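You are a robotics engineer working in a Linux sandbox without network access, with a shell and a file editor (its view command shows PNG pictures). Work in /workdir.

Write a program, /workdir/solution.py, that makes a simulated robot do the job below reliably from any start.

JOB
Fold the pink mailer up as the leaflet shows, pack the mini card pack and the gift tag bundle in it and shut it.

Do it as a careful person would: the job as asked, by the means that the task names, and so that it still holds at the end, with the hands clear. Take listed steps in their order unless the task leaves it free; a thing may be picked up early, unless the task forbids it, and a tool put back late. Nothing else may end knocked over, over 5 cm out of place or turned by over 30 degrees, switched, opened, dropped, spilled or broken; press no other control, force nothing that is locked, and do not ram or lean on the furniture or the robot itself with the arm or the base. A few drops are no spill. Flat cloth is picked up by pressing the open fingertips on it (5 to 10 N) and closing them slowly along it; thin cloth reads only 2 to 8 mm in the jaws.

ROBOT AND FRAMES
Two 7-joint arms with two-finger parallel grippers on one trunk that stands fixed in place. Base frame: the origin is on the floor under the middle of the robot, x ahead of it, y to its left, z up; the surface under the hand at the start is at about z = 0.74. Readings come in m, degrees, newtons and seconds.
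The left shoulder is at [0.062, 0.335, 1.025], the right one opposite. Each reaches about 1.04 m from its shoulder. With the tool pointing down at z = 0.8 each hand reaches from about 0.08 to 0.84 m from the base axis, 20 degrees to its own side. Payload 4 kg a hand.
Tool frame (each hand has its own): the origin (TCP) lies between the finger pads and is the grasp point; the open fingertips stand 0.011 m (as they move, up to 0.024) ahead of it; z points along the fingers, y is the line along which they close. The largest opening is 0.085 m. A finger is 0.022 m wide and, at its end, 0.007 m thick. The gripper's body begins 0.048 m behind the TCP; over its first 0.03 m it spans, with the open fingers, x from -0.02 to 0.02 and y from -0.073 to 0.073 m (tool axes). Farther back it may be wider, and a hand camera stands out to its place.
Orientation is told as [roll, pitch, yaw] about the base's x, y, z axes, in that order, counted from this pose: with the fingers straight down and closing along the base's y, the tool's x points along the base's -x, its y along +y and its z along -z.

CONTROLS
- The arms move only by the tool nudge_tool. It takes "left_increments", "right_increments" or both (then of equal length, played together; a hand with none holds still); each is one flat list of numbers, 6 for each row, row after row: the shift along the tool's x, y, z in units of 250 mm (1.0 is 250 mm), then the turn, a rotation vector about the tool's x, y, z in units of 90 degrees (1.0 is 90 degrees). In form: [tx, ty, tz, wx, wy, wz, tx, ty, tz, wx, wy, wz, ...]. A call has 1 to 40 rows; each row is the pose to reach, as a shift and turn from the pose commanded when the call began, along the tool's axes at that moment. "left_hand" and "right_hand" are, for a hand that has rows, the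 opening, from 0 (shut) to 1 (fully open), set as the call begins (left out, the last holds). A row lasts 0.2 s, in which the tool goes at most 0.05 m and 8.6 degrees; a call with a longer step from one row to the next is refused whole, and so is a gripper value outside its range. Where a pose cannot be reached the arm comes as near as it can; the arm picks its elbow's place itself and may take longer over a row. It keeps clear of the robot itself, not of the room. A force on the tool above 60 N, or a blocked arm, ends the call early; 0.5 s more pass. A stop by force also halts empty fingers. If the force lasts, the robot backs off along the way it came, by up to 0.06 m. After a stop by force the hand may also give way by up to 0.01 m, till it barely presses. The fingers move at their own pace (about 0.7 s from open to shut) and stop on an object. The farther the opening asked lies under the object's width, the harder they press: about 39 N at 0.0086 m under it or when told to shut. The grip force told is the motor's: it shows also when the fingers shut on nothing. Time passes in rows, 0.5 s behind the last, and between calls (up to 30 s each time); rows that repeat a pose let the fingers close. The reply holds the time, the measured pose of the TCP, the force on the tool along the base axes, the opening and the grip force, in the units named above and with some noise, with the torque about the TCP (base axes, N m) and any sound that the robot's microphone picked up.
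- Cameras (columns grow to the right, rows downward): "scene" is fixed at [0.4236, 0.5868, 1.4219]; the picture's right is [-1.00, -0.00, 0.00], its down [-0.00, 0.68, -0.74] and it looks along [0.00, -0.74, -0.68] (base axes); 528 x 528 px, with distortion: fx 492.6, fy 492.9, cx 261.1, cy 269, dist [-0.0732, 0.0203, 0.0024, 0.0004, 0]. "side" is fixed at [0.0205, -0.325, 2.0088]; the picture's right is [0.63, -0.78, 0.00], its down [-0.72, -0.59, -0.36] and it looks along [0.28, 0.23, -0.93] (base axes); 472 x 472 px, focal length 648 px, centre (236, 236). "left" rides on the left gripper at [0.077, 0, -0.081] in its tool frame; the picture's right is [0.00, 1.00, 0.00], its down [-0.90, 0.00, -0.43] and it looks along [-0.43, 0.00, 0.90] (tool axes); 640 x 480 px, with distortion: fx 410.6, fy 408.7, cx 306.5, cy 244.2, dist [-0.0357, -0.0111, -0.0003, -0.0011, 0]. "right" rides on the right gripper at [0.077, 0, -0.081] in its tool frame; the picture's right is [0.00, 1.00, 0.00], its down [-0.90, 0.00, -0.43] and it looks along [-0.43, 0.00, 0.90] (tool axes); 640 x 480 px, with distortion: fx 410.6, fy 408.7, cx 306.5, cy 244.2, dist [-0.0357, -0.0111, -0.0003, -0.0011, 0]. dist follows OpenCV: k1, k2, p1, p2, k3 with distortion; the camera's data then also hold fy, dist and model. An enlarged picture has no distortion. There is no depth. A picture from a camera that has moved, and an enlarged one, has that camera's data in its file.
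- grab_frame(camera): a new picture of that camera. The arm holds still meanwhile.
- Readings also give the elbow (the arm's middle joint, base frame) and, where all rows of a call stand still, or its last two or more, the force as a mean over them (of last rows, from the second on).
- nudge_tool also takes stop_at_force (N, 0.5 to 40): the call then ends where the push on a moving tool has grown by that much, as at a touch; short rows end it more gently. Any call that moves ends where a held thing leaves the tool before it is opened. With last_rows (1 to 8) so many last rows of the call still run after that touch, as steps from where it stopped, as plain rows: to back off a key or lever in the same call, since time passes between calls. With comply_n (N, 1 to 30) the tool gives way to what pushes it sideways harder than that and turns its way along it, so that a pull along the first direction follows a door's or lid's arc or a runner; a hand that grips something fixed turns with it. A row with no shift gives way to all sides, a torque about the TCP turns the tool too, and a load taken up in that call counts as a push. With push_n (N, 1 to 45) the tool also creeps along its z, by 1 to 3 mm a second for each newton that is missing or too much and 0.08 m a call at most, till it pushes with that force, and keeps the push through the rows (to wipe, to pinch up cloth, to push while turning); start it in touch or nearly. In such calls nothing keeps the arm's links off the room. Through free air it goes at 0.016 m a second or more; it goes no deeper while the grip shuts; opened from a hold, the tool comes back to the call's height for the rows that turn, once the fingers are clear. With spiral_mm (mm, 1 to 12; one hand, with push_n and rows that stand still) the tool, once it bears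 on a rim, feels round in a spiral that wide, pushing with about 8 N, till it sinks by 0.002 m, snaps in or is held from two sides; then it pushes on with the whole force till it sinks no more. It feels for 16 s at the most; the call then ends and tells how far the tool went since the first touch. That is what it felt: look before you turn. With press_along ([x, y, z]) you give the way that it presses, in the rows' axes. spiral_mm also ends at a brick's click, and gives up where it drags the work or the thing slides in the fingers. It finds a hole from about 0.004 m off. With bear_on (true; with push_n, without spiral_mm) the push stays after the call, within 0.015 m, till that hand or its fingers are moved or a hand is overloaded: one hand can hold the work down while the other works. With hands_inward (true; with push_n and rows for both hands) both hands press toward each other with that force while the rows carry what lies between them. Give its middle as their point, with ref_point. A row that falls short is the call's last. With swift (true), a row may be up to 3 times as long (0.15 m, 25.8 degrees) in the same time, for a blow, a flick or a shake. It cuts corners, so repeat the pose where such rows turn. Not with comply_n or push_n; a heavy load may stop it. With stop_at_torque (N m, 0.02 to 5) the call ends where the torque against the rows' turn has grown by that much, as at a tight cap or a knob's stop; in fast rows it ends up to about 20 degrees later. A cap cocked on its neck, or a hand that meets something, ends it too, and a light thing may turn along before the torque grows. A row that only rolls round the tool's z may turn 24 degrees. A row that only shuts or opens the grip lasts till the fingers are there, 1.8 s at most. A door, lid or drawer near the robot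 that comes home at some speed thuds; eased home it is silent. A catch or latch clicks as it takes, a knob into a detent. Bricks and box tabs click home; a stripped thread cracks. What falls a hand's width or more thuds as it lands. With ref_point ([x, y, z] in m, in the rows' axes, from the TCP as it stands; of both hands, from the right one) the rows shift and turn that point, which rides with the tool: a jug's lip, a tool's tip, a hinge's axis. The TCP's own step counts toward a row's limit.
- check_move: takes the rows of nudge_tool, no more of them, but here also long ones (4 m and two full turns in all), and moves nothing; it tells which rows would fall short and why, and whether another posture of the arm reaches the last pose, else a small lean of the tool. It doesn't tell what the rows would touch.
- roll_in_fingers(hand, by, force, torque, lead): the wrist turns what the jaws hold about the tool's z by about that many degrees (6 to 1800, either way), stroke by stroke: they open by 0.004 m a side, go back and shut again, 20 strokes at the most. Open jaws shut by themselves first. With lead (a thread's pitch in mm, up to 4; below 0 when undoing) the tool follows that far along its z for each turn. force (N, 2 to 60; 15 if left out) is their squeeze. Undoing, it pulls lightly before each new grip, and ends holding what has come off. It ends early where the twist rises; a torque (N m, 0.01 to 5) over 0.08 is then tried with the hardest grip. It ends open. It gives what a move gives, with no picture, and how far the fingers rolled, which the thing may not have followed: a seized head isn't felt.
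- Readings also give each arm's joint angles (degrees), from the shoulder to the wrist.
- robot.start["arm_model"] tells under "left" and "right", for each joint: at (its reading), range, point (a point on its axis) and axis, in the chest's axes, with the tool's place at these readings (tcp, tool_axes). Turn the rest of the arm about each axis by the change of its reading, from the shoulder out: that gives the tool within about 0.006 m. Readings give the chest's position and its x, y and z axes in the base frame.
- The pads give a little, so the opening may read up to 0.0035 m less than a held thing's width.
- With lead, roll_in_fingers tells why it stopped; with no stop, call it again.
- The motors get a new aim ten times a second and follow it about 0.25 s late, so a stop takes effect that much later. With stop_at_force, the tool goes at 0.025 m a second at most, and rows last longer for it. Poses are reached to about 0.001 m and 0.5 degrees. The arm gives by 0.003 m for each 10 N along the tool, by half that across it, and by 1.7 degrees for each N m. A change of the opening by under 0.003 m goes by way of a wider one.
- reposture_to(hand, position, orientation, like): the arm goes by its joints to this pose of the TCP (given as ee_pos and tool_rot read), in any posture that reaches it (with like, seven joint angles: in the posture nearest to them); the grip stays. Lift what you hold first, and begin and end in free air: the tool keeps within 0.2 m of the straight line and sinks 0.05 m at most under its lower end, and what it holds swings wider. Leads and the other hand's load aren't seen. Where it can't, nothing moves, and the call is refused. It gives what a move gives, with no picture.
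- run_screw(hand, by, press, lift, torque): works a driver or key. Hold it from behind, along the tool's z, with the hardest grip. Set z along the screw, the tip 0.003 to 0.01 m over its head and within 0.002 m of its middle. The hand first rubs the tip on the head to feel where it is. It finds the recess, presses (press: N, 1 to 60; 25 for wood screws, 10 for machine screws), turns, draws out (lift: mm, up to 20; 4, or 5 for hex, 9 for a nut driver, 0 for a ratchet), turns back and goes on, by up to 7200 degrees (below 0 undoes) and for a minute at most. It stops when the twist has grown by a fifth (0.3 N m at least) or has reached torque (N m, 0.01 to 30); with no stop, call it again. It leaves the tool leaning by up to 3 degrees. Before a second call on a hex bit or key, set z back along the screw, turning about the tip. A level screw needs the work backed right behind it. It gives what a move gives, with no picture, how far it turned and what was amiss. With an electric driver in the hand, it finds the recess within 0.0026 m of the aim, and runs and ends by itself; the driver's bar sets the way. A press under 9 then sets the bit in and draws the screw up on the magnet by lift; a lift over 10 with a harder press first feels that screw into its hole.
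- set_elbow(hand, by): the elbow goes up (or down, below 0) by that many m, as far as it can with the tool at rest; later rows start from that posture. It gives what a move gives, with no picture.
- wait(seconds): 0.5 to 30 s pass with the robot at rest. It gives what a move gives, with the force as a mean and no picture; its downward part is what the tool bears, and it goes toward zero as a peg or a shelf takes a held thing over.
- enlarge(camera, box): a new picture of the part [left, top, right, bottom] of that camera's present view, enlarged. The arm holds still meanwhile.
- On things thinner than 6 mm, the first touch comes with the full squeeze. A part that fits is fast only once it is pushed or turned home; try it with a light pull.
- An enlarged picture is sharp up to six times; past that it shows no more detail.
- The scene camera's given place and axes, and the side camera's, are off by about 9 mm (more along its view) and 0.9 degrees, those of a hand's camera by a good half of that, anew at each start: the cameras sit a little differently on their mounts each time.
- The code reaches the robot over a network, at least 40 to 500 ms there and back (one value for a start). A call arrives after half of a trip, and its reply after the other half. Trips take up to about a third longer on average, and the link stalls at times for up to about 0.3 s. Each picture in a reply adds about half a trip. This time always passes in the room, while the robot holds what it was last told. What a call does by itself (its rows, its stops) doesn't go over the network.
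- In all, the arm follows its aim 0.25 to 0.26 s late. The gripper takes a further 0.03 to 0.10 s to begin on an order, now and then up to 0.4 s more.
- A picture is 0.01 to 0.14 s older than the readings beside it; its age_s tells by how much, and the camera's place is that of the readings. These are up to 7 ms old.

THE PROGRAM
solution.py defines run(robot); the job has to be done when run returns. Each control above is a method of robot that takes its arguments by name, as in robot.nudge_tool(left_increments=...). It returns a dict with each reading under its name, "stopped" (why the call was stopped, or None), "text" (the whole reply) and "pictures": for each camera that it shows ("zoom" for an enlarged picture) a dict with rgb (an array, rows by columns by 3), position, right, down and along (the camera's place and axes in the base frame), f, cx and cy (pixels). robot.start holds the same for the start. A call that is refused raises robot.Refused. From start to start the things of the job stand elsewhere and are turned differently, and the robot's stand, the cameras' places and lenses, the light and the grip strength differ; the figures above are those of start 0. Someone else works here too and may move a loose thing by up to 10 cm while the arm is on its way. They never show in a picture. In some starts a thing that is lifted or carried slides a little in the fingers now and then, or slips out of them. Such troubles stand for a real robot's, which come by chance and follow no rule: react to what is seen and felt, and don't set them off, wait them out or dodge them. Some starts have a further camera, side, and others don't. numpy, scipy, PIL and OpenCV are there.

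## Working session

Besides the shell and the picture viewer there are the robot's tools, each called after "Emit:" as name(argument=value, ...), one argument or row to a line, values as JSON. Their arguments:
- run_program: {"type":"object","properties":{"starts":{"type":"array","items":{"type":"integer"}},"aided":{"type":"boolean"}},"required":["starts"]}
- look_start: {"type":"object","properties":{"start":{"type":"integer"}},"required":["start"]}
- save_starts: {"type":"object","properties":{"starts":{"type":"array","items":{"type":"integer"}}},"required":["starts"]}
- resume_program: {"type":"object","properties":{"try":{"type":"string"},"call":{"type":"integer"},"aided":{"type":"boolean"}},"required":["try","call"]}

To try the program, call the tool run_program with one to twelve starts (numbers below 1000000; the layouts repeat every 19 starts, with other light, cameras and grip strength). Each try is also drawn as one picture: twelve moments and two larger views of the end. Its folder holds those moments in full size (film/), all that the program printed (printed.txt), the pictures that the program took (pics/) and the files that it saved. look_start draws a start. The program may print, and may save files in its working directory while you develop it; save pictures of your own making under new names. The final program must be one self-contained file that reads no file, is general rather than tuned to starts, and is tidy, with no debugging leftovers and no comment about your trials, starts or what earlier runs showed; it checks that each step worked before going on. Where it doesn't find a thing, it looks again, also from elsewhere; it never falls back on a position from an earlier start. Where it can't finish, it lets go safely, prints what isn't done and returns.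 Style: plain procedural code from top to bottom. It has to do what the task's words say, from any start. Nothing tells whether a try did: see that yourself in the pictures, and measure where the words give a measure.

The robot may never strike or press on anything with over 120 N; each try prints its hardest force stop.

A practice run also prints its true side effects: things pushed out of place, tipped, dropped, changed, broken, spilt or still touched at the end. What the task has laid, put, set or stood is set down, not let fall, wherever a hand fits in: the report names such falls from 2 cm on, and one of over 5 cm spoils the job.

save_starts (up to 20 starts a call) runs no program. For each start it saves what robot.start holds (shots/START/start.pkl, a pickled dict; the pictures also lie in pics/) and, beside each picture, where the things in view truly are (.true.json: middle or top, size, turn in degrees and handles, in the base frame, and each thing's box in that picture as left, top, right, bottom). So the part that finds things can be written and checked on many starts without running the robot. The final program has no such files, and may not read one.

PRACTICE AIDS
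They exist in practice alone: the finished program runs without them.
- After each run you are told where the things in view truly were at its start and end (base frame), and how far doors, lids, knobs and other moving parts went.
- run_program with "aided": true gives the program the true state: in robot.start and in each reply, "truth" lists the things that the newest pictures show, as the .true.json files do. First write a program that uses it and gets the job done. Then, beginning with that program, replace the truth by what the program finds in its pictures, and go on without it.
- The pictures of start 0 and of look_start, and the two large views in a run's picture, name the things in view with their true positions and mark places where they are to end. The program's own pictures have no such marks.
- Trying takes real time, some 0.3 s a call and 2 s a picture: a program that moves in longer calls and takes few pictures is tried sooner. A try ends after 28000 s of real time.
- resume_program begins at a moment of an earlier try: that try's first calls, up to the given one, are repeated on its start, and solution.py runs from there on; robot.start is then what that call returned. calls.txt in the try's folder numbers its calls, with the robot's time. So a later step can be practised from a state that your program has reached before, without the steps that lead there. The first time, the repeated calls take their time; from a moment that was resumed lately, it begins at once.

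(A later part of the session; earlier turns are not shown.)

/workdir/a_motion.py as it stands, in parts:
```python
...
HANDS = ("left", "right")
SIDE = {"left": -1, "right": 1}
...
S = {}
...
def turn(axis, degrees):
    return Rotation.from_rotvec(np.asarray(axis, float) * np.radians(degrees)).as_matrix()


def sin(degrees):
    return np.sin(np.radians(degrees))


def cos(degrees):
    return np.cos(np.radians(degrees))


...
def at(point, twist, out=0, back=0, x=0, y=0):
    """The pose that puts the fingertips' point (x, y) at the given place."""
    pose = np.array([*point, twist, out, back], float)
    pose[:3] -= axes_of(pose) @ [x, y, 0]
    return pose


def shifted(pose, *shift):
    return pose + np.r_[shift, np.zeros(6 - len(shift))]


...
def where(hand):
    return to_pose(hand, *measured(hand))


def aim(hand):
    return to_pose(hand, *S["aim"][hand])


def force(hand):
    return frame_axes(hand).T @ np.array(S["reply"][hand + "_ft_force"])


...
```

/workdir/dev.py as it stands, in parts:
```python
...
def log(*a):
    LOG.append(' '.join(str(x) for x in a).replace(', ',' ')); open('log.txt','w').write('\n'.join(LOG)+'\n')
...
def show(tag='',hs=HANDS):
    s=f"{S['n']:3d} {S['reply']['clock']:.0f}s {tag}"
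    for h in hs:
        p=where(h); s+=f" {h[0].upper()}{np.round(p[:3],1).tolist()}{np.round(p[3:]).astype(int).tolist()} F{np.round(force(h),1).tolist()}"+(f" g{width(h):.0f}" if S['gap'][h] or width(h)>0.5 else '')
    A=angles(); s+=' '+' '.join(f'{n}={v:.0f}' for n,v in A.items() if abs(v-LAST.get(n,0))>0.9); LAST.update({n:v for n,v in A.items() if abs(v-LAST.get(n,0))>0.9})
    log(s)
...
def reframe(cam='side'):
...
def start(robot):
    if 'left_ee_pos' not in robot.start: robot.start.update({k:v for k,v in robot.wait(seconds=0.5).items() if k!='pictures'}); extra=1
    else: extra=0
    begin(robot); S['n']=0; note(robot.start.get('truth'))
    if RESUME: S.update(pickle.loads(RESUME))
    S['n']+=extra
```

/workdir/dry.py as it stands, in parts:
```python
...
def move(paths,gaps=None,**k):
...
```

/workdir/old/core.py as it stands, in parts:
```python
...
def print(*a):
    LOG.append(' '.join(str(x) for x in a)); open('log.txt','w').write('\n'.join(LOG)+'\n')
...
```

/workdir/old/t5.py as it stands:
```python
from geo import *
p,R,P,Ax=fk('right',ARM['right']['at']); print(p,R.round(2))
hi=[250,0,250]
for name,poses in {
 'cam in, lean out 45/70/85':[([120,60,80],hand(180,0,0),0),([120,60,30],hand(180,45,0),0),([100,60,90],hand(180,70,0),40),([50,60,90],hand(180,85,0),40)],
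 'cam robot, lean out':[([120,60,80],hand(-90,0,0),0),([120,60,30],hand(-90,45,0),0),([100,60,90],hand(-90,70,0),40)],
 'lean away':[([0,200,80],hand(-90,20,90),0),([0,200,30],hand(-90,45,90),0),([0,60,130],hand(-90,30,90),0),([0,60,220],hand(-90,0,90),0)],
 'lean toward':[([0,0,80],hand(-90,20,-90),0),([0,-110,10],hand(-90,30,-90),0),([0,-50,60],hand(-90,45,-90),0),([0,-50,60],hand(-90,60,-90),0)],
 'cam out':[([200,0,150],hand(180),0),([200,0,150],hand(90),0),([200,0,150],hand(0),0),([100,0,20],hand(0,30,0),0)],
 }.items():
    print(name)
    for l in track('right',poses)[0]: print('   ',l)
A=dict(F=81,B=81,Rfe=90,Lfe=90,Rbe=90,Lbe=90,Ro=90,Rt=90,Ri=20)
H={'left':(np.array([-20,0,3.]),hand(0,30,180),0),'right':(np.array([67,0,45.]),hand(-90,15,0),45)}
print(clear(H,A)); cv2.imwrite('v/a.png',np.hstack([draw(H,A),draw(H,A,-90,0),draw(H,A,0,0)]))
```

```bash
cd /workdir && cat t2.py t3.py; ls shots/5 shots/5/pics; cat shots/5/pics/*scene.json; python3 -c "
import json,glob
t=json.load(open(glob.glob('shots/5/pics/*scene.true.json')[0])); print(str(t)[:1500])"
```

```text
import cv2,glob,json,numpy as np
from scipy.optimize import least_squares
from scipy.spatial.transform import Rotation as Rot
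from scipy.ndimage import map_coordinates as mc
half=np.array([(11,-113),(85,-113),(85,-111.5),(109,-110),(136,-94),(136,-60),(131,-56),(90,-55.5),(90,-54),(147.4,-54),(147.4,-50),(212,-48),(212,48),(147.4,50),(147.4,54),(90,54),(90,55.5),(131,56),(136,60),(136,94),(109,110),(85,111.5),(85,113),(77,113),(77,115),(88,117),(100,124),(112,138),(126,166),(124,196),(77,212),(77,217.5),(72,217.5),(71,255),(66,265),(55,270)],float)
views=[]
for f in [f'runs/003_start4/pics/{n}_zoom' for n in('011','014','018','021','025')]+[f'runs/002_start4/pics/{n}_zoom' for n in('004','005','012','013','016')]:
    c=json.load(open(f+'.json')); im=cv2.imread(f+'.png').astype('f4')
    c['im']=im; c['pk']=cv2.GaussianBlur((im[...,2]-im[...,1]),(0,0),0.7); c['R']=np.array([c['right'],c['down'],c['along']]).T; c['p']=np.array(c['position']); views.append(c)
def cam(c,x): return c['p']+c['R']@x[:3]/1000, c['R']@Rot.from_rotvec(x[3:6]/1000).as_matrix()
def toW(x,uv):
    a=x[8]/1000; return np.stack([(x[6]+uv[...,0]*np.cos(a)-uv[...,1]*np.sin(a))/1000,(x[7]+uv[...,0]*np.sin(a)+uv[...,1]*np.cos(a))/1000,0*uv[...,0]+0.743],-1)
def proj(c,x,P):
    p,R=cam(c,x); d=(P-p)@R
    return np.stack([c['f']*d[...,0]/d[...,2]+c['cx'],c['f']*d[...,1]/d[...,2]+c['cy']],-1)
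def back(c,x,q):
    p,R=cam(c,x); d=np.stack([(q[:,0]-c['cx'])/c['f'],(q[:,1]-c['cy'])/c['f'],np.ones(len(q))],-1)@R.T
    W=(p+d*((0.743-p[2])/d[:,2:]))[:,:2]*1000-x[6:8]; a=x[8]/1000
    return W@np.array([[np.cos(a),-np.sin(a)],[np.sin(a),np.cos(a)]])
x=np.array([0,0,0,0,0,0,425.6,-68.7,np.radians(-91.75)*1000])
def poly(h): return np.vstack([h,h[::-1]*[-1,1]])
for it,rng in enumerate((12,10,6,4,3,3,2,2)):
    Pg=poly(half); obs=[]
    for c in views:
        Q=[];E=[]
        for i in range(len(Pg)-1):
            a,b=Pg[i],Pg[i+1]; L=np.linalg.norm(b-a)
            if L<8: continue
            t=(b-a)/L; n=np.array([t[1],-t[0]])
            for s in np.arange(2.5,L-2,2):
                pt=a+t*s
                if 53<abs(pt[1])<57 and abs(pt[0])<138: continue
                if abs(pt[0])>205 and 12<abs(pt[1])<42: continue
                d=np.arange(-rng-1.5,rng+1.5,0.1); q=proj(c,x,toW(x,pt+d[:,None]*n))
                if q.min()<3 or q[:,0].max()>636 or q[:,1].max()>476: continue
                pr=mc(c['pk'],[q[:,1],q[:,0]],order=1)
                br=mc(c['im'][...,1],[q[[0,-1],1],q[[0,-1],0]],order=1)
                if pr[0]<30 or pr[-1]>8 or br[1]<70: continue
                k=np.argmin(np.gradient(pr)); Q.append(q[k]);E.append(i)
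        obs.append((np.array(Q).reshape(-1,2),np.array(E,int)))
    def res(z):
        h=half+z[9:].reshape(-1,2); Pg=poly(h); out=[]
        for c,(Q,E) in zip(views,obs):
            uv=back(c,z,Q); a=Pg[E];t=Pg[E+1]-a;t/=np.linalg.norm(t,axis=1)[:,None]
            out.append((uv-a)[:,0]*t[:,1]-(uv-a)[:,1]*t[:,0])
        out.append(z[9:]*(3 if it<2 else 0.1)); out.append(z[:6]*[.03,.03,.03,.02,.02,.02]); out.append([100*(h[9,1]+h[14,1])])
        return np.concatenate(out)
    r=least_squares(res,np.r_[x,0*half.ravel()],loss='soft_l1',f_scale=0.3)
    x=r.x[:9]; half=half+r.x[9:].reshape(-1,2)
    print(np.round(x,1),np.median(np.abs(r.fun)),len(r.fun))
print(np.round(half,1).tolist())
S=3
u,v=np.meshgrid(np.arange(-20*S,230*S)/S,np.arange(280*S,-130*S,-1)/S)
P=toW(x,np.stack([u,v],-1))
out=np.zeros(u.shape+(3,),np.uint8); best=np.full(u.shape,1e9)
for c in views:
    q=proj(c,x,P)
    w=cv2.remap(c['im'],q[...,0].astype('f4'),q[...,1].astype('f4'),cv2.INTER_LINEAR)
    ok=(q[...,0]>2)&(q[...,0]<637)&(q[...,1]>2)&(q[...,1]<477)&(cv2.dilate(w.max(-1),np.ones((15,15)))>90)
    d=np.hypot(q[...,0]-320,(q[...,1]-150)*1.5); m=ok&(d<best); out[m]=w[m]; best[m]=d[m]
for k in range(-20,230,20):
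    cv2.line(out,((k+20)*S,0),((k+20)*S,out.shape[0]),(200,200,120),1); cv2.putText(out,str(k),((k+20)*S+2,12),0,0.4,(255,255,255))
for k in range(-120,280,20):
    cv2.line(out,(0,(280-k)*S),(out.shape[1],(280-k)*S),(200,200,120),1); cv2.putText(out,str(k),(2,(280-k)*S-2),0,0.4,(255,255,255))
for p in half: cv2.circle(out,(int((p[0]+20)*S),int((280-p[1])*S)),2,(0,255,0),-1)
cv2.imwrite('v/a.png',out)
import pickle,numpy as np,cv2
def proj(c,P):
    d=P-np.array(c['position']); z=d@np.array(c['along']); x=d@np.array(c['right'])/z; y=d@np.array(c['down'])/z
    if 'dist' in c and c['dist'] is not None:
        k1,k2,p1,p2,k3=c['dist']; r2=x*x+y*y; f=1+k1*r2+k2*r2*r2+k3*r2**3
        x,y=x*f+2*p1*x*y+p2*(r2+2*x*x),y*f+p1*(r2+2*y*y)+2*p2*x*y
    return np.stack([c['cx']+c['f']*x,c['cy']+c.get('fy',c['f'])*y],-1)
if __name__=='__main__':
  xs=np.arange(1.0,0.1,-0.003); ys=np.arange(0.7,-0.5,-0.003)
  P=np.stack(np.broadcast_arrays(xs[:,None],ys[None,:],0.74),-1)
  W=np.zeros((4*len(xs),5*len(ys),3),np.uint8)
  for s in range(19):
    c=pickle.load(open(f'shots/{s}/start.pkl','rb'))['pictures']['side']
    m=proj(c,P).astype('f4'); im=cv2.remap(np.array(c['rgb'],'u1'),m[...,0],m[...,1],1)
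    for x in np.arange(0.2,1,0.1):
        r=int(round((1-x)/0.003)); im[r,::3]=(255,255,0); cv2.putText(im,f'{x:.1f}',(0,r-2),0,0.35,(255,255,0))
    im[::3,int(0.7/0.003)]=(255,255,0); cv2.putText(im,str(s),(360,20),0,0.6,(0,255,255),2)
    W[s//5*len(xs):(s//5+1)*len(xs),s%5*len(ys):(s%5+1)*len(ys)]=im
  cv2.imwrite('v/a.png',W[...,::-1])
shots/5:
pics
start.pkl

shots/5/pics:
000_left.json
000_left.png
000_left.true.json
000_right.json
000_right.png
000_right.true.json
000_scene.json
000_scene.png
000_scene.true.json
000_side.json
000_side.png
000_side.true.json
{"position": [0.1937, -0.6743, 1.445], "right": [0.8998, -0.4363, 0.0], "down": [-0.2956, -0.6097, -0.7355], "along": [0.3209, 0.6618, -0.6776], "f": 578.1, "cx": 261.1, "cy": 269.0, "fy": 578.4, "dist": [-0.0732, 0.0203, 0.0024, 0.0004, 0], "model": "radial", "age_s": 0.082}{'time_s': 0.0, 'things': [{'name': 'pink mailer', 'centre': [0.475, -0.041, 0.741], 'size': [0.176, 0.108, 0.003], 'yaw': -86.0, 'tilt': 0, 'foot_top_z': [0.74, 0.743], 'box': [198, 260, 303, 348]}, {'name': 'mini card pack', 'centre': [0.557, 0.264, 0.749], 'size': [0.086, 0.055, 0.018], 'yaw': -24.0, 'tilt': 0, 'foot_top_z': [0.74, 0.758], 'box': [201, 181, 243, 204]}, {'name': 'pink mailer inside', 'top': [0.479, -0.041, 0.743], 'size': [0.132, 0.081], 'yaw': -86.0}, {'name': 'gift tag bundle', 'centre': [0.515, -0.371, 0.749], 'size': [0.084, 0.048, 0.018], 'yaw': 172.0, 'tilt': 0, 'foot_top_z': [0.74, 0.758], 'box': [345, 416, 415, 468]}, {'name': 'pink mailer left inner wall', 'centre': [0.462, 0.141, 0.741], 'handles': [[0.46, 0.162, 0.741]], 'moves': 'turns', 'axis': [1.0, 0.08, 0.0], 'pivot': [0.464, 0.112, 0.741], 'now': 0.0, 'shut_open': [90.0, 0.0], 'box': [173, 225, 232, 259]}, {'name': 'pink mailer left wall top', 'centre':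 [0.464, 0.109, 0.741], 'moves': 'turns', 'axis': [1.0, 0.08, 0.0], 'pivot': [0.464, 0.105, 0.741], 'now': 0.0, 'shut_open': [90.0, 0.0], 'box': [184, 240, 234, 261]}, {'name': 'pink mailer right front ear', 'centre': [0.402, -0.156, 0.741], 'handles': [[0.407, -0.174, 0.741]], 'moves': 'turns', 'axis': [-1.0, -0.08, 0.0], 'pivot': [0.398, -0.132, 0.741], 'now': -0.0, 'shut_open': [90.0, 0.0], 'box': [214, 346, 258, 379]}, {'name': 'pink mailer left outer wall', 'centre': [0.466, 0.076, 0.741], 'moves': 'turns', 'axis': [1.0, 0.08, 0.0], 'piv
```

```bash
cd /workdir && for d in runs/016* runs/017* runs/018*; do echo $d; head -22 $d/log.txt | cut -c1-220; done; python3 - <<'E'
import pickle,numpy as np,json,glob
for s in range(19):
    p=pickle.load(open(f'shots/{s}/start.pkl','rb')); T={}
    for f in glob.glob(f'shots/{s}/pics/*.true.json'):
        for t in json.load(open(f))['things']: T[t['name']]=t
    g=lambda n:(np.round(np.array(T[n]['centre'][:2])*1000).astype(int).tolist(),int(T[n].get('yaw',0))) if n in T else None
    c=p['pictures']['scene']
    print(s,g('pink mailer'),g('mini card pack'),g('gift tag bundle'),g('mailer leaflet'),np.round(c['position'],2).tolist(),int(c['f']),'side' in p['pictures'],np.round(p['left_ee_pos'],2).tolist(),np.round(p['right_ee_pos'],2).tolist())
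E
```

```text
runs/016_start24
   frame 475.3 -41.4 -85.69
  3 7s press L[-27.4 0.7 7.0] F[-4.4 -4.2 36.8] e[0.0 0.0 0.0] R[44.0 -123.7 5.0] F[0.4 -0.3 0.2] e[-1.0 0.1 -0.4]
        | box [-0.0, -0.0, 1.0] yaw -86.0 tilt 0
   5 preload [  44.8 -110.8   -0.9] [ 1.3 -7.8  3.8] F 0.3
   6 20 [  44.3 -103.7   19.6] [-0.3  0.9 -0.1] F 0.0
runs/016_start43
   frame 475.3 -41.5 -85.71
  3 7s press L[-28.2 1.4 7.4] F[-6.0 -4.0 38.2] e[0.0 0.0 0.0] R[43.8 -129.4 5.8] F[0.2 -0.8 0.2] e[-1.2 -1.4 0.7]
        | box [-0.0, -0.0, 1.0] yaw -86.0 tilt 0
   5 preload [  45.5 -110.1   -0.1] [ 1.9 -9.7  4.7] F 0.1
   6 20 [  44.9 -101.7   20.3] [ 0.1 -0.4 -0.4] F 0.0
runs/016_start5
   frame 475.3 -41.5 -85.71
  3 7s press L[-28.9 0.3 6.2] F[-4.6 -4.9 37.4] e[0.0 0.0 0.0] R[44.9 -127.8 5.3] F[0.2 0.5 1.4] e[-0.1 0.1 0.2]
        | box [-0.0, -0.0, 1.0] yaw -86.0 tilt 0
   5 preload [  45.  -112.9   -0.2] [  0.6 -11.    6.2] F 0.0
   6 20 [  45.  -103.6   20.3] [ 0.4 -0.2  0.1] F 0.3
runs/017_start24
   frame 475.3 -41.4 -85.69
  3 6s press L[28.2 45.6 4.1] F[-11.6 -9.6 42.4] e[0.0 0.0 0.0] R[29.1 -74.4 6.2] F[-0.2 -0.4 -0.3] e[-0.9 0.2 0.0]
        | box [1.0, 1.0, 1.0] yaw -86.0 tilt 0
   5 preload [  29.3 -111.5   -0.1] [ 0.7 -7.2  3.1] F -0.0 L [28.7 46.   4.1] [-11.6  -8.8  41.8]
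   6 10 [  29.6 -110.7    7.7] [ 0.3 -3.9 -1.7] F 7.2 L [29.  46.7  4. ] [-10.9  -8.9  41.7]
   7 20 [  29.8 -105.5   17.9] [ 0.1 -0.2  0.2] F -0.0 L [29.4 47.2  4. ] [-10.   -6.8  42.4]
runs/017_start5
   frame 475.3 -41.5 -85.71
  3 6s press L[26.8 45.6 4.0] F[-11.4 -10.8 42.0] e[0.0 0.0 0.0] R[29.7 -128.0 5.2] F[0.0 1.4 -0.4] e[-0.3 -0.1 0.1]
        | box [1.0, 1.0, 1.0] yaw -86.0 tilt 0
   ! 5 ['stops so far: 1, the hardest at 60 N', 'stopped in row 7 (left hand): the force on the tool passed its limit at 60 N (the readings are from after the stop); the commanded pose is now the measured one']
   5 preload [  31.1 -111.5    0. ] [ 0.1 -0.6  0.2] F -0.0 L [26.8 48.   5.7] [-1.4  0.2  4.4]
   ! 6 ['stops so far: 1, the hardest at 60 N']
   6 10 [  29.2 -102.4    7.5] [-0.7  0.1  0.6] F 1.3 L [27.3 49.1  5.6] [0.3 1.1 3.2]
runs/018_start24
   frame 475.3 -41.4 -85.69
   3 press [ 25.2 -74.4   0.5] [ 0.9 -0.1 31. ] F 0.0 L [-199.4   -0.6  199.5] [-0.4 -0.6  0.2] g 0.0858 1.4
        | box [-0.0, -0.0, 1.0] yaw -86.0 tilt 0
   5 grip [ 25.1 -74.6  -1.8] [ 1.3 -3.9 29.2] F 0.0 L [-199.4   -0.6  199.5] [ 0.3  0.2 -0.4] g 0.084 17.2
   6 10 [ 25.  -72.1   2.6] [-3.7 -1.7 24.1] F 6.2 L [-199.5   -0.6  199.4] [ 0.  -1.2 -0.1] g 0.0808 18.0
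   ! 7 ['right hand out of reach, approached as far as the arm can: row 1 (row 1: joint 7 at its end (1 is at the shoulder); short by 0.003 m and 3.0 degrees)']
   7 20 [ 24.9 -72.6   3.1] [-1.2 -5.4 26.7] F 7.6 L [-199.5   -0.6  199.6] [ 0.1 -0.3 -0.4] g 0.0787 22.4
   ! 8 ['right hand out of reach, approached as far as the arm can: row 1 (row 1: joint 7 at its end (1 is at the shoulder); short by 0.002 m and 6.0 degrees)']
   8 30 [ 24.9 -72.6   3.1] [-2.5 -5.4 25.9] F 7.6 L [-199.5   -0.7  199.5] [-0.1  1.   1.1] g 0.0787 22.3
   ! 9 ['right hand out of reach, approached as far as the arm can: row 1 (row 1: joint 7 at its end (1 is at the shoulder); short by 0.003 m and 7.0 degrees)']
   9 45 [ 25.  -72.6   2.1] [-1.8 -5.3 25.5] F 7.6 L [-199.5   -0.6  199.5] [-0.2 -0.1  0.4] g 0.0787 22.5
   10 open [ 24.9 -68.9   1.8] [-4.   6.3 20.7] F 0.1 L [-199.5   -0.4  199.4] [-0.1  0.5  0.6] g 0.0858 0.1
 13 21s press L[28.1 35.3 3.4] F[-2.8 -0.9 24.7] e[0.0 0.0 0.0] R[27.2 -76.1 39.6] F[-0.5 0.3 -0.5] e[2.2 -0.4 -12.5]
   14 back [  16.  -100.1   55.3] [-1.   0.3 -0.4] F 0.1 L [28.1 35.3  3.4] [-2.5 -1.1 24. ] g 0.0853 0.1
   15 back [  32.  -126.3    6.4] [ 0.7  0.8 11.8] F 0.1 L [28.2 35.3  3.4] [-1.5 -1.2 24.5] g 0.0001 17.4
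   16 to 70 [ 32.6 -72.3  33.7] [-0.4  0.1 -0.1] F 0.1 L [28.2 35.3  3.4] [-2.1 -0.3 25.1] g 0.0001 17.3
   17    back [ 33.  -97.5  12.8] [-0.6 -0.4 -0.6] F 0.1 L [28.2 35.3  3.4] [-1.5 -1.3 24.8] g 0.0001 17.3
   18 to 90 [ 32.6 -56.   36.6] [ 0.3 -0.3  0.4] F 0.1 L [28.2 35.3  3.4] [-2.6 -0.9 25.3] g 0.0001 17.5
   19    back [ 33.4 -98.7  13.2] [-0.4  0.5  0. ] F 0.1 L [28.2 35.3  3.4] [-1.3 -1.2 24.8] g 0.0001 17.6
   20 to 110 [ 32.9 -39.2  33.2] [0.6 0.1 0. ] F 0.1 L [28.2 35.3  3.4] [-1.7 -1.6 25.2] g 0.0001 17.7
   21    back [ 32.9 -98.2  13.4] [-0.4  0.   0.3] F 0.1 L [28.2 35.3  3.4] [-2.7 -1.2 23.4] g 0.0001 17.0
   22 to 130 [ 31.4 -28.   24.2] [ 0.2 -8.1  1.2] F 0.1 L [28.1 35.2  3.3] [ 0.7  2.9 22.5] g 0.0001 17.7
runs/018_start5
   frame 475.3 -41.5 -85.71
  3 6s press L[26.1 34.7 3.3] F[-3.6 -2.1 32.4] e[0.0 0.0 0.0] R[29.8 -127.8 5.0] F[-0.1 0.1 0.0] e[-0.2 0.1 -0.1]
        | box [1.0, 1.0, 1.0] yaw -86.0 tilt 0
   5 preload [  30.8 -112.8   -0.1] [ 0.3 -7.9  4.7] F -0.0 L [26.1 34.7  3.3] [-2.6 -2.4 32.4] g 0.0 19.9
   6 push [  30.7 -112.7   -0.1] [  1.1 -10.8   5. ] F -0.0 L [26.2 34.8  3.3] [-2.7 -1.9 32.4] g 0.0 20.2
   7 10 [  30.8 -112.     7.6] [  1.4 -11.1  -0.9] F 7.7 L [26.2 34.8  3.3] [-2.9 -1.9 32.7] g 0.0 20.3
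   8 20 [  30.9 -109.5   17.3] [  1.8 -10.6  -0.5] F 17.3 L [26.2 35.   3.3] [-0.9 -0.2 31.6] g 0.0 20.1
   9 30 [  30.9 -105.1   27.9] [ 0.4 -9.1  0.6] F 28.2 L [26.3 35.1  3.4] [-1.8 -1.4 31.7] g 0.0 19.8
   10 45 [ 30.2 -90.8  42.5] [-0.5  0.2 -0.8] F 13.9 L [26.3 35.2  3.4] [-1.9 -0.8 33. ] g 0.0 21.9
   11 back [  29.7 -116.6   57.4] [ 0.6 -0.4  0.6] F 13.9 L [26.3 35.2  3.4] [-1.6 -1.4 32. ] g 0.0 21.9
   12 back [  29.7 -125.8   10.4] [-1.1 -0.1  1. ] F 13.9 L [26.3 35.2  3.4] [-1.  -1.4 32.3] g 0.0 21.8
   13 to 70 [ 30.4 -73.1  45.6] [0.2 0.7 0.9] F 13.9 L [26.3 35.2  3.4] [-1.7 -0.4 32.1] g 0.0 21.7
   14    back [ 28.8 -97.3  23.7] [-0.1  0.6  1.6] F 13.9 L [26.3 35.2  3.4] [-1.1 -1.4 31.7] g 0.0 22.2
   15 to 90 [ 29.4 -56.2  48.7] [-0.1 -1.1 -0.4] F 13.9 L [26.3 35.2  3.4] [-2.1 -1.3 31.8] g 0.0 21.8
   16    back [ 31.1 -95.4  24.1] [-0.4 -0.9 -0.8] F 13.9 L [26.3 35.2  3.4] [-1.7 -1.7 32.6] g 0.0 21.6
   17 to 110 [ 31.1 -39.4  45.6] [ 0.5 -0.2 -0.1] F 13.9 L [26.3 35.2  3.4] [-1.2 -1.1 31.7] g 0.0 22.1
   18    back [ 29.6 -97.2  23.9] [ 0.2 -0.   0.1] F 13.9 L [26.3 35.2  3.4] [-1.8 -1.3 31.9] g 0.0 21.7
   19 to 130 [ 30.2 -24.4  39.2] [ 0.4 -1.2  1.2] F 13.9 L [26.4 35.2  3.4] [-1.5 -1.4 31.7] g 0.0 21.6
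   20    back [ 30.5 -95.8  23. ] [0.5 1.6 0.6] F 13.9 L [26.4 35.2  3.4] [-1.6 -1.1 32.4] g 0.0 21.4
   21 to 150 [ 31.4 -12.9  28.1] [ 4.5 -3.3  5.4] F 13.9 L [26.3 35.5  3.4] [-2.2 -1.2 31. ] g 0.0 22.2
   22    back [ 29.7 -95.3  23.7] [-0.6 -0.3 -0.2] F 13.9 L [26.3 35.4  3.3] [-1.9 -0.8 33. ] g 0.0 21.7
   23 wait [ 29.7 -95.   23.8] [-0.1  0.5  0. ] F 13.9 L [26.3 35.5  3.3] [-1.7 -1.3 33.3] g 0.0 21.7
0 ([383, -100], -101) ([458, 218], 52) ([439, -390], 19) ([765, -33], -98) [0.42, 0.59, 1.42] 492 True [0.54, 0.06, 1.06] [0.46, -0.29, 1.05]
1 ([524, 319], -173) ([457, 490], 171) ([380, -281], 75) None [0.67, 0.77, 1.57] 429 True [0.48, 0.45, 1.05] [0.38, 0.02, 1.04]
2 ([487, 86], -74) ([656, 430], 143) ([491, -330], -11) None [0.16, 1.29, 1.97] 658 True [0.45, 0.3, 1.04] [0.45, -0.11, 1.06]
3 ([478, -97], -58) ([358, 314], -133) ([460, -333], -111) None [0.17, 1.03, 1.65] 658 True [0.53, 0.1, 1.01] [0.49, -0.24, 1.07]
4 ([426, -69], -92) ([501, 256], -29) ([458, -375], 75) None [0.26, 0.69, 1.35] 472 True [0.44, 0.12, 1.08] [0.48, -0.25, 1.01]
5 ([475, -41], -86) ([557, 264], -24) ([515, -371], 172) None [0.19, -0.67, 1.44] 578 True [0.43, 0.15, 1.07] [0.42, -0.18, 1.07]
6 ([567, 46], 148) ([531, 316], -36) ([650, -243], -145) None [0.77, -0.47, 1.62] 453 True [0.48, 0.25, 0.99] [0.5, -0.21, 1.03]
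7 ([454, -117], 3) ([352, 236], -10) ([465, -330], 97) None [-0.31, 0.34, 1.76] 658 True [0.46, 0.07, 1.08] [0.44, -0.33, 1.08]
8 ([487, 4], 133) ([381, 270], 111) ([418, -365], -138) None [0.81, 0.45, 1.58] 447 True [0.49, 0.23, 1.02] [0.49, -0.23, 1.03]
9 ([461, 29], 13) ([355, 383], 106) ([387, -393], 55) None [0.2, -1.11, 1.55] 658 True [0.47, 0.28, 1.07] [0.49, -0.23, 1.05]
10 ([324, 105], -96) ([433, 405], -173) ([411, -187], 10) None [-0.13, -0.31, 1.41] 458 True [0.45, 0.43, 1.03] [0.46, -0.06, 1.02]
11 ([505, 97], 149) ([395, 356], 141) ([436, -348], -179) None [0.92, 0.42, 1.59] 436 True [0.48, 0.26, 1.04] [0.45, -0.11, 1.04]
12 ([477, 78], -144) ([354, 305], 1) ([346, -356], -63) None [-0.04, -1.38, 1.76] 658 True [0.42, 0.18, 1.08] [0.51, -0.19, 1.05]
13 ([479, 88], 160) ([445, 397], 89) ([320, -332], 44) None [-0.13, 1.03, 1.52] 658 True [0.54, 0.4, 1.01] [0.44, -0.13, 1.06]
14 ([376, 62], -47) ([318, 267], -64) ([291, -229], -22) ([763, -67], -94) [0.2, 0.67, 1.44] 498 True [0.51, 0.32, 1.05] [0.53, -0.11, 0.98]
15 ([472, 24], -123) ([534, 474], -36) ([512, -295], -110) None [0.81, -0.35, 1.67] 440 True [0.53, 0.34, 0.99] [0.53, -0.14, 0.98]
16 ([369, 12], -112) ([339, 274], 179) ([440, -302], 82) None [0.08, -0.97, 1.61] 658 True [0.5, 0.22, 1.07] [0.43, -0.16, 1.07]
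17 ([441, 99], -145) ([451, 423], -107) ([373, -347], -68) None [0.32, -0.79, 1.39] 476 True [0.47, 0.28, 1.05] [0.45, -0.11, 1.06]
18 ([384, 65], -111) ([426, 482], -18) ([531, -264], -99) None [0.02, -0.42, 1.52] 546 True [0.52, 0.38, 1.05] [0.53, -0.12, 0.99]
```

```bash
cd /workdir && grep -l -i -E "drag|slide" runs/*/log.txt; for d in runs/019* runs/020* runs/021* runs/022*; do echo $d; head -7 $d/log.txt | cut -c1-200; done; ls runs/041_start5; cat t5.py | head -30
```

```text
runs/019_start5
       F=14 | box [1.0, 1.0, 1.0] yaw -86.0 tilt 0
   13 back [  29.6 -125.9    9.7] [ 1.1 -0.1  0.1] F 13.9 L [26.1 35.3  3.2] [-1.9 -1.9 33.1]
   14 under [  30.1 -108.6    9.4] [ 0.6 -0.4 -0.4] F 14.1 L [26.1 35.3  3.2] [-1.4 -1.6 33.1]
   15 to 30 [  29.7 -102.3   24.7] [ 1.8 -3.7 -1.4] F 30.5 L [26.2 35.4  3.2] [-1.7 -1.  32.3]
   16    back [  29.9 -106.4    8.9] [-0.  -1.7 -0.3] F 17.3 L [26.2 35.4  3.2] [-0.5 -1.3 31.5]
   17 to 50 [ 31.8 -89.7  39.7] [-0.  -3.  -2.3] F 49.9 L [26.2 35.4  3.2] [-1.6 -0.8 32.6]
   18    back [  29.6 -105.     8.8] [0.7 0.1 0.4] F 22.9 L [26.2 35.4  3.2] [-1.5  0.2 31.3]
runs/020_start5
       F=79 | box [1.0, 2.0, 1.0] yaw -86.0 tilt 0
   30    back [ 30.  -94.4  33.1] [0.1 0.5 0.7] F 61.6 L [26.3 35.6  3.2] [-1.7 -1.5 32.8]
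   31 wait [ 30.  -94.3  33.1] [ 0.7  0.4 -0.7] F 61.6 L [26.3 35.6  3.2] [-1.7 -1.  32.5]
   32 to 120 [ 28.8 -29.   46.1] [-1.9 -2.7  0. ] F 119.4 L [26.3 35.6  3.2] [-1.6 -0.7 32.2]
   33    back [ 29.4 -90.7  36.4] [ 0.3 -0.4  0.2] F 64.5 L [26.3 35.6  3.2] [-2.  -0.8 31.9]
   34 to 120 [ 29.4 -29.6  47. ] [-1.  -1.9  1.4] F 118.3 L [26.3 35.6  3.2] [-1.3 -1.2 32.3]
   35 held [ 29.5 -29.6  47. ] [-0.2 -1.9  2.1] F 118.2 L [26.3 35.6  3.2] [-1.  -1.2 32.4]
runs/021_start5
       F=79 | box [1.0, 2.0, 1.0] yaw -86.0 tilt 0
   30 to 135 [ 29.8 -19.   39.4] [ 0.9 -3.5  2.7] F 133.1 0.0
   31    back [ 29.1 -80.8  44.4] [-0.6 -0.6 -0.2] F 67.8 0.0
   32 to 135 [ 28.5 -18.   38.8] [ 2.1 -5.8  3.2] F 134.5 -0.4
   33 held [ 29.  -17.   38.4] [ 2.4 -1.8  1.9] F 135.3 -1.8
   34    back [ 30.1 -81.1  45.7] [-1.3 -0.2  0. ] F 80.4 -1.4
   35 to 135 [ 29.2 -17.8  38.6] [ 1.5 -3.4  2.3] F 134.5 -1.4
runs/022_start5
0    frame [475.3 -41.3 740.0 -85.7] 14
  1 2s  L[138.8 21.0 28.8][0 0 0] F[-0.4 -0.6 0.8] R[220.8 48.3 30.7][0 0 0] F[-0.9 0.2 0.4] 
  2 3s  L[139.0 21.6 4.0][0 0 0] F[0.2 -0.6 0.5] R[220.9 49.3 5.8][0 0 0] F[-0.2 0.1 -0.3] 
  3 5s  L[139.0 22.5 2.6][0 0 0] F[0.4 -1.6 9.1] R[221.4 49.2 2.7][0 0 0] F[0.1 -3.1 10.6] 
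  4 6s  L[176.8 2.8 2.6][0 0 0] F[-4.3 1.9 13.5] R[181.7 4.1 2.7][0 0 0] F[3.2 3.4 10.0] 
  5 7s  L[181.9 -0.0 35.0][0 0 0] F[0.3 -0.4 -0.8] R[179.5 -0.6 37.7][0 0 0] F[0.4 -0.1 0.2] 
6    frame [451.9 -14.0 740.0 -89.0] 14
calls.txt
film
film.png
kept.pkl
log.txt
pics
printed.txt
solution.py
trace.pkl
from chk import *
def bk(u,r,th,*o): return at((u,54+r*cos(th)+1.4*sin(th),1.4+r*sin(th)-1.4*cos(th)),*o,x=-11)
hl=at((30,177,6.3),0,30); hb=at((45,-20,6.3),0,30); hs=at((180,-10,6.3),0,30)
seq=[(at((127,177,0),270,-6,x=-11),0,hl,0,{}),
 (at((121,177,24),270,-6,x=-11),0,hl,0,dict(Rw=28)),
 (at((124,180,8.5),270,20,x=-11),0,hb,0,dict(Rw=14)),
 (at((118,176,40),270,45,x=-11),0,hb,0,dict(Rw=22,lid=5,B=9)),
 (at((100,168,65),262,62,5,x=-11),0,hb,0,dict(Rw=20,lid=5,B=24)),
 (bk(72,125,45,230,72,22),0,hb,0,dict(Rw=14,lid=4,B=43)),
 (bk(68,120,70,200,60,22),0,hb,0,dict(Rw=14,lid=4,B=68)),
 (bk(65,115,90,180,50,15),0,hb,0,dict(Rw=14,lid=4,B=88)),
 (bk(65,110,100,180,45,10),0,hb,0,dict(Rw=14,lid=4,B=98)),
 (bk(60,70,115,180,35,5),0,hs,0,dict(Rw=14,lid=0,B=115)),
 (bk(50,52,136,180,25,0),0,hs,0,dict(Rw=14,lid=0,B=136)),
]
check(seq,pic=(0,3,4,5,6,7,8,10))
```

```bash
cd /workdir && python3 - <<'E'
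import cv2,numpy as np
ims=[cv2.resize(cv2.imread(f'shots/{s}/pics/000_scene.png'),(380,380),interpolation=cv2.INTER_AREA) for s in range(19)]
for s,im in enumerate(ims): cv2.putText(im,str(s),(5,20),0,0.7,(0,255,255),2)
ims.append(ims[0]*0)
cv2.imwrite('v/a.png',np.vstack([np.hstack(ims[i:i+5]) for i in range(0,20,5)]))
E
```

```text
(no output)
```

View /workdir/v/a.png

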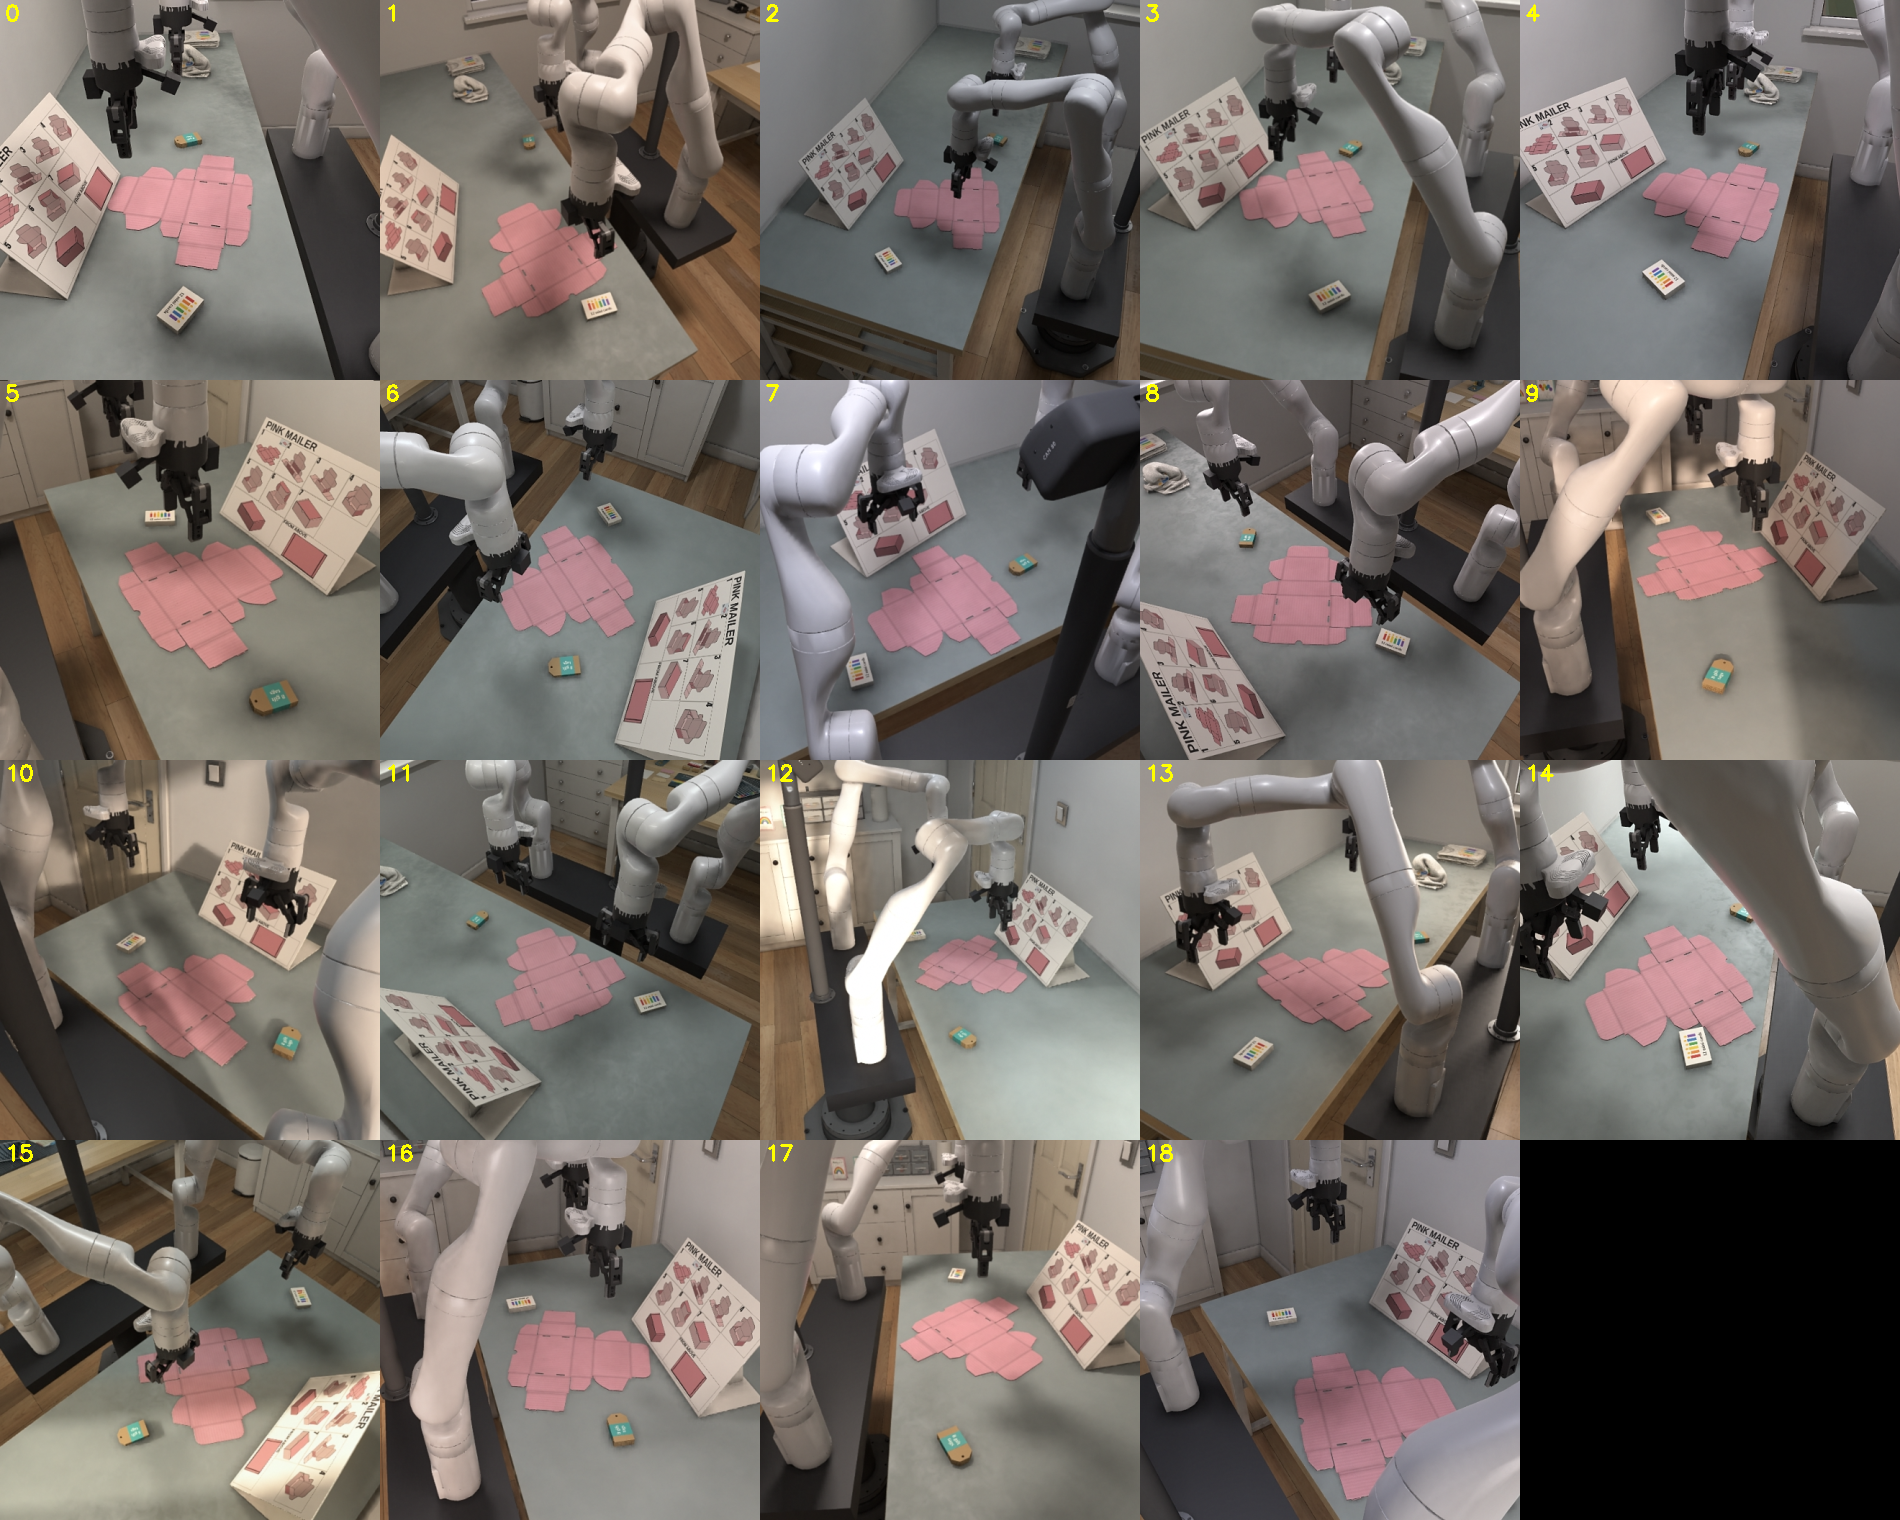

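```bash
cd /workdir && cat > e.py <<'E'
def run(robot):
    start(robot); S['verbose']=False; reframe()
    def arc(h,a,r=130,w=2.8,out=0): 
        s=SIDE[h]; return at((r*cos(a),s*r*sin(a),w),0,out)
    sign=-1
    for name,n,step,gap,out,pushing in (('fast',10,20,0,0,1),('slow',10,5,0,0,1),('light',3,20,0,0,1),('hard',25,20,0,0,1),('open',10,20,40,0,1),('lean',10,20,0,20,1),('pos',10,20,0,0,0),('vfast',10,45,0,0,1)):
        y0=S['frame'].copy()
        move({h:[arc(h,0,w=30,out=out),arc(h,0,w=8,out=out)] for h in HANDS},gaps={h:gap for h in HANDS})
        move({h:[aim(h)] for h in HANDS},rest=6,press=-W,push_n=n); a={h:aim(h) for h in HANDS}
        k=dict(press=-W,push_n=n) if pushing else {}
        move({h:[a[h]+arc(h,sign*t)-arc(h,0) for t in (6,12,18,24)] for h in HANDS},step=step,**k); show(name)
        move({h:[shifted(where(h),0,0,25)] for h in HANDS}); reframe(); log('>>',name,(S['frame']-y0).round(1)); sign=-sign
E
./mk
```

```text
(no output)
```

Emit:
run_program(
  starts=[5],
  aided=true,
)

```text
start 5: the program ran to its end; ended at 53 s after 41 calls; force stops 0; side effects: none; picture: runs/042_start5/film.png
truly, at the start (base frame, m): pink mailer middle [0.475, -0.041, 0.741], turned -86.0 degrees; mini card pack middle [0.557, 0.264, 0.749], turned -24.0 degrees; pink mailer inside top [0.479, -0.041, 0.743], turned -86.0 degrees; gift tag bundle middle [0.515, -0.371, 0.749], turned 172.0 degrees; pink mailer left inner wall middle [0.462, 0.141, 0.741], turned to 0.0 degrees (shut 90.0, open 0.0); pink mailer left wall top middle [0.464, 0.109, 0.741], turned to 0.0 degrees (shut 90.0, open 0.0); pink mailer right front ear middle [0.402, -0.156, 0.741], turned to -0.0 degrees (shut 90.0, open 0.0); pink mailer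 left outer wall middle [0.466, 0.076, 0.741], turned to -0.0 degrees (shut 90.0, open 0.0); pink mailer right wall top middle [0.487, -0.192, 0.741], turned to 0.0 degrees (shut 90.0, open 0.0); pink mailer right outer wall middle [0.484, -0.159, 0.741], turned to -0.0 degrees (shut 90.0, open 0.0); pink mailer right inner wall middle [0.489, -0.224, 0.741], turned to 0.0 degrees (shut 90.0, open 0.0); pink mailer left front ear middle [0.385, 0.061, 0.741], turned to -0.0 degrees (shut 90.0, open 0.0); pink mailer left back ear middle [0.549, 0.073, 0.741], turned to 0.0 degrees (shut 90.0, open 0.0); pink mailer front wall middle [0.392, -0.048, 0.741], turned to 0.0 degrees (shut 90.0, open 0.0); pink mailer right back ear middle [0.565, -0.144, 0.741], turned to 0.0 degrees (shut 90.0, open 0.0); pink mailer back wall middle [0.559, -0.035, 0.741], turned to -0.0 degrees (shut 90.0, open 0.0)
truly, at the end (base frame, m): pink mailer middle [0.479, -0.04, 0.742], turned -75.0 degrees; mini card pack middle [0.557, 0.264, 0.749], turned -24.0 degrees; pink mailer inside top [0.483, -0.039, 0.743], turned -75.0 degrees; gift tag bundle middle [0.515, -0.371, 0.749], turned 172.0 degrees; pink mailer left outer wall middle [0.448, 0.074, 0.741], turned to -0.0 degrees (shut 90.0, open 0.0); pink mailer right outer wall middle [0.51, -0.154, 0.742], turned to -0.0 degrees (shut 90.0, open 0.0); pink mailer left wall top middle [0.439, 0.105, 0.742], turned to 0.5 degrees (shut 90.0, open 0.0); pink mailer right wall top middle [0.519, -0.186, 0.742], turned to 0.8 degrees (shut 90.0, open 0.0); pink mailer right back ear middle [0.587, -0.123, 0.742], turned to 0.1 degrees (shut 90.0, open 0.0); pink mailer left front ear middle [0.371, 0.043, 0.742], turned to 0.1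 degrees (shut 90.0, open 0.0); pink mailer left inner wall middle [0.431, 0.136, 0.742], turned to 0.3 degrees (shut 90.0, open 0.0); pink mailer right inner wall middle [0.527, -0.217, 0.742], turned to 0.5 degrees (shut 90.0, open 0.0); pink mailer left back ear middle [0.53, 0.086, 0.742], turned to 0.1 degrees (shut 90.0, open 0.0); pink mailer right front ear middle [0.428, -0.167, 0.742], turned to 0.1 degrees (shut 90.0, open 0.0); pink mailer back wall middle [0.56, -0.018, 0.742], turned to 0.0 degrees (shut 90.0, open 0.0); pink mailer front wall middle [0.399, -0.062, 0.742], turned to 0.2 degrees (shut 90.0, open 0.0)
truly, parts that move: pink mailer left inner wall turns from 90 (shut) to 0 (open) degrees: 0 at the start, 0 to 0.3 on the way, 0.3 at the end; pink mailer left wall top turns from 90 (shut) to 0 (open) degrees: 0 at the start, 0 to 1.2 on the way, 0.5 at the end; pink mailer right front ear turns from 90 (shut) to 0 (open) degrees: -0 at the start, -0 to 0.1 on the way, 0.1 at the end; pink mailer left outer wall turns from 90 (shut) to 0 (open) degrees: -0 at the start, -0.1 to -0 on the way, -0 at the end; pink mailer right wall top turns from 90 (shut) to 0 (open) degrees: 0 at the start, 0 to 1 on the way, 0.8 at the end; pink mailer right outer wall turns from 90 (shut) to 0 (open) degrees: -0 at the start, -0.1 to -0 on the way, -0 at the end; pink mailer right inner wall turns from 90 (shut) to 0 (open) degrees: 0 at the start, 0 to 0.5 on the way, 0.5 at the end; pink mailer left front ear turns from 90 (shut) to 0 (open) degrees: -0 at the start, -0 to 0.1 on the way, 0.1 at the end
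```

```bash
cd /workdir && ./lg | grep -v frame
```

```text
04:16:35
runs/042_start5
  4 6s fast L[117.8 50.7 2.5][0 0 0] F[0.7 -4.9 10.1] R[119.4 -48.2 2.7][0 0 0] F[1.4 6.1 9.8] 
>> fast [ -0.5   0.7   0.  -11.9]
  9 14s slow L[118.3 -46.4 2.6][0 0 -1] F[1.4 4.7 9.7] R[118.4 49.7 2.7][0 0 0] F[1.7 -4.8 10.8] 
>> slow [ 1.1 -0.2  0.  14.5]
 14 20s light L[120.3 51.9 2.8][0 0 0] F[1.3 -2.4 5.5] R[120.3 -51.9 2.9][0 0 0] F[0.2 1.6 3.0] 
>> light [-0.5  1.2  0.  -7.9]
 19 26s hard L[118.2 -42.3 2.4][0 0 -1] F[2.4 11.0 24.8] R[117.2 50.5 2.3][0 0 0] F[2.7 -8.3 23.4] Lt=1 Rt=1
>> hard [ 1.1 -0.9  0.  13.7]
 24 33s open L[117.1 51.9 2.9][0 0 0] F[-0.8 -3.3 7.9] g41 R[118.8 -48.4 2.8][0 0 -1] F[0.3 4.5 7.4] g40 Lt=0 Rt=0
>> open [ -1.6   0.6   0.  -10.5]
 29 39s lean L[111.7 -49.9 3.8][0 20 -1] F[0.8 2.8 6.6] R[117.8 51.8 3.5][0 20 0] F[1.4 -3.8 7.5] 
>> lean [ 2.3 -0.1  0.  13.9]
 34 46s pos L[117.9 51.9 2.7][0 0 0] F[1.7 -5.1 11.3] R[118.3 -49.1 2.9][0 0 0] F[-0.5 3.7 7.8] 
>> pos [  3.7   0.5   0.  -11.9]
 39 52s vfast L[117.1 -49.6 2.6][0 0 0] F[1.8 4.0 10.2] R[118.5 51.0 2.8][0 0 0] F[0.0 -3.9 9.5] 
>> vfast [-1.8 -0.5  0.  11. ]
```

```bash
cd /workdir && cat > e.py <<'E'
def run(robot):
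    start(robot); S['verbose']=False
    reframe('scene')
    def own(h,p): return np.array([p[0]*SIDE[h],p[1],p[2]])
    def swing(h,p,a,c=(0,50,0),tw=0): return at(own(h,c+turn(W,a)@(np.array(p,float)-c)),0)
    y0=S['frame'].copy(); P={'left':(-120,0,2.8),'right':(120,0,2.8)}
    move({h:[shifted(swing(h,P[h],0),0,0,z) for z in (40,5)] for h in HANDS},gaps={h:0 for h in HANDS})
    move({h:[aim(h)] for h in HANDS},rest=6,push_n=10); z={h:where(h)[2]+0.3*force(h)[2] for h in HANDS}; a={h:aim(h) for h in HANDS}
    move({h:[a[h]+swing(h,P[h],t,(0,0,0))-swing(h,P[h],0) for t in (6,12,18,24)] for h in HANDS},step=10,push_n=10); show('press')
    move({h:[shifted(where(h),0,0,25)] for h in HANDS}); reframe('scene'); log('>>',(S['frame']-y0).round(1),z)
    y0=S['frame'].copy(); P={'left':(-180,-66,0.7),'right':(180,66,0.7)}
    move({h:[shifted(swing(h,P[h],0),0,0,z) for z in (25,5,0)] for h in HANDS},step=25); show()
    move({h:[swing(h,P[h],-t) for t in range(5,41,5)] for h in HANDS},step=20); show('edge')
    move({h:[shifted(where(h),0,0,25)] for h in HANDS}); c=y0[:3]+turn(W,y0[3])@[0,50,0]; reframe('scene'); log('>>',(S['frame']-y0).round(1),(S['frame'][:3]+turn(W,S['frame'][3])@[0,50,0]-c).round(1))
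E
./mk
```

```text
(no output)
```

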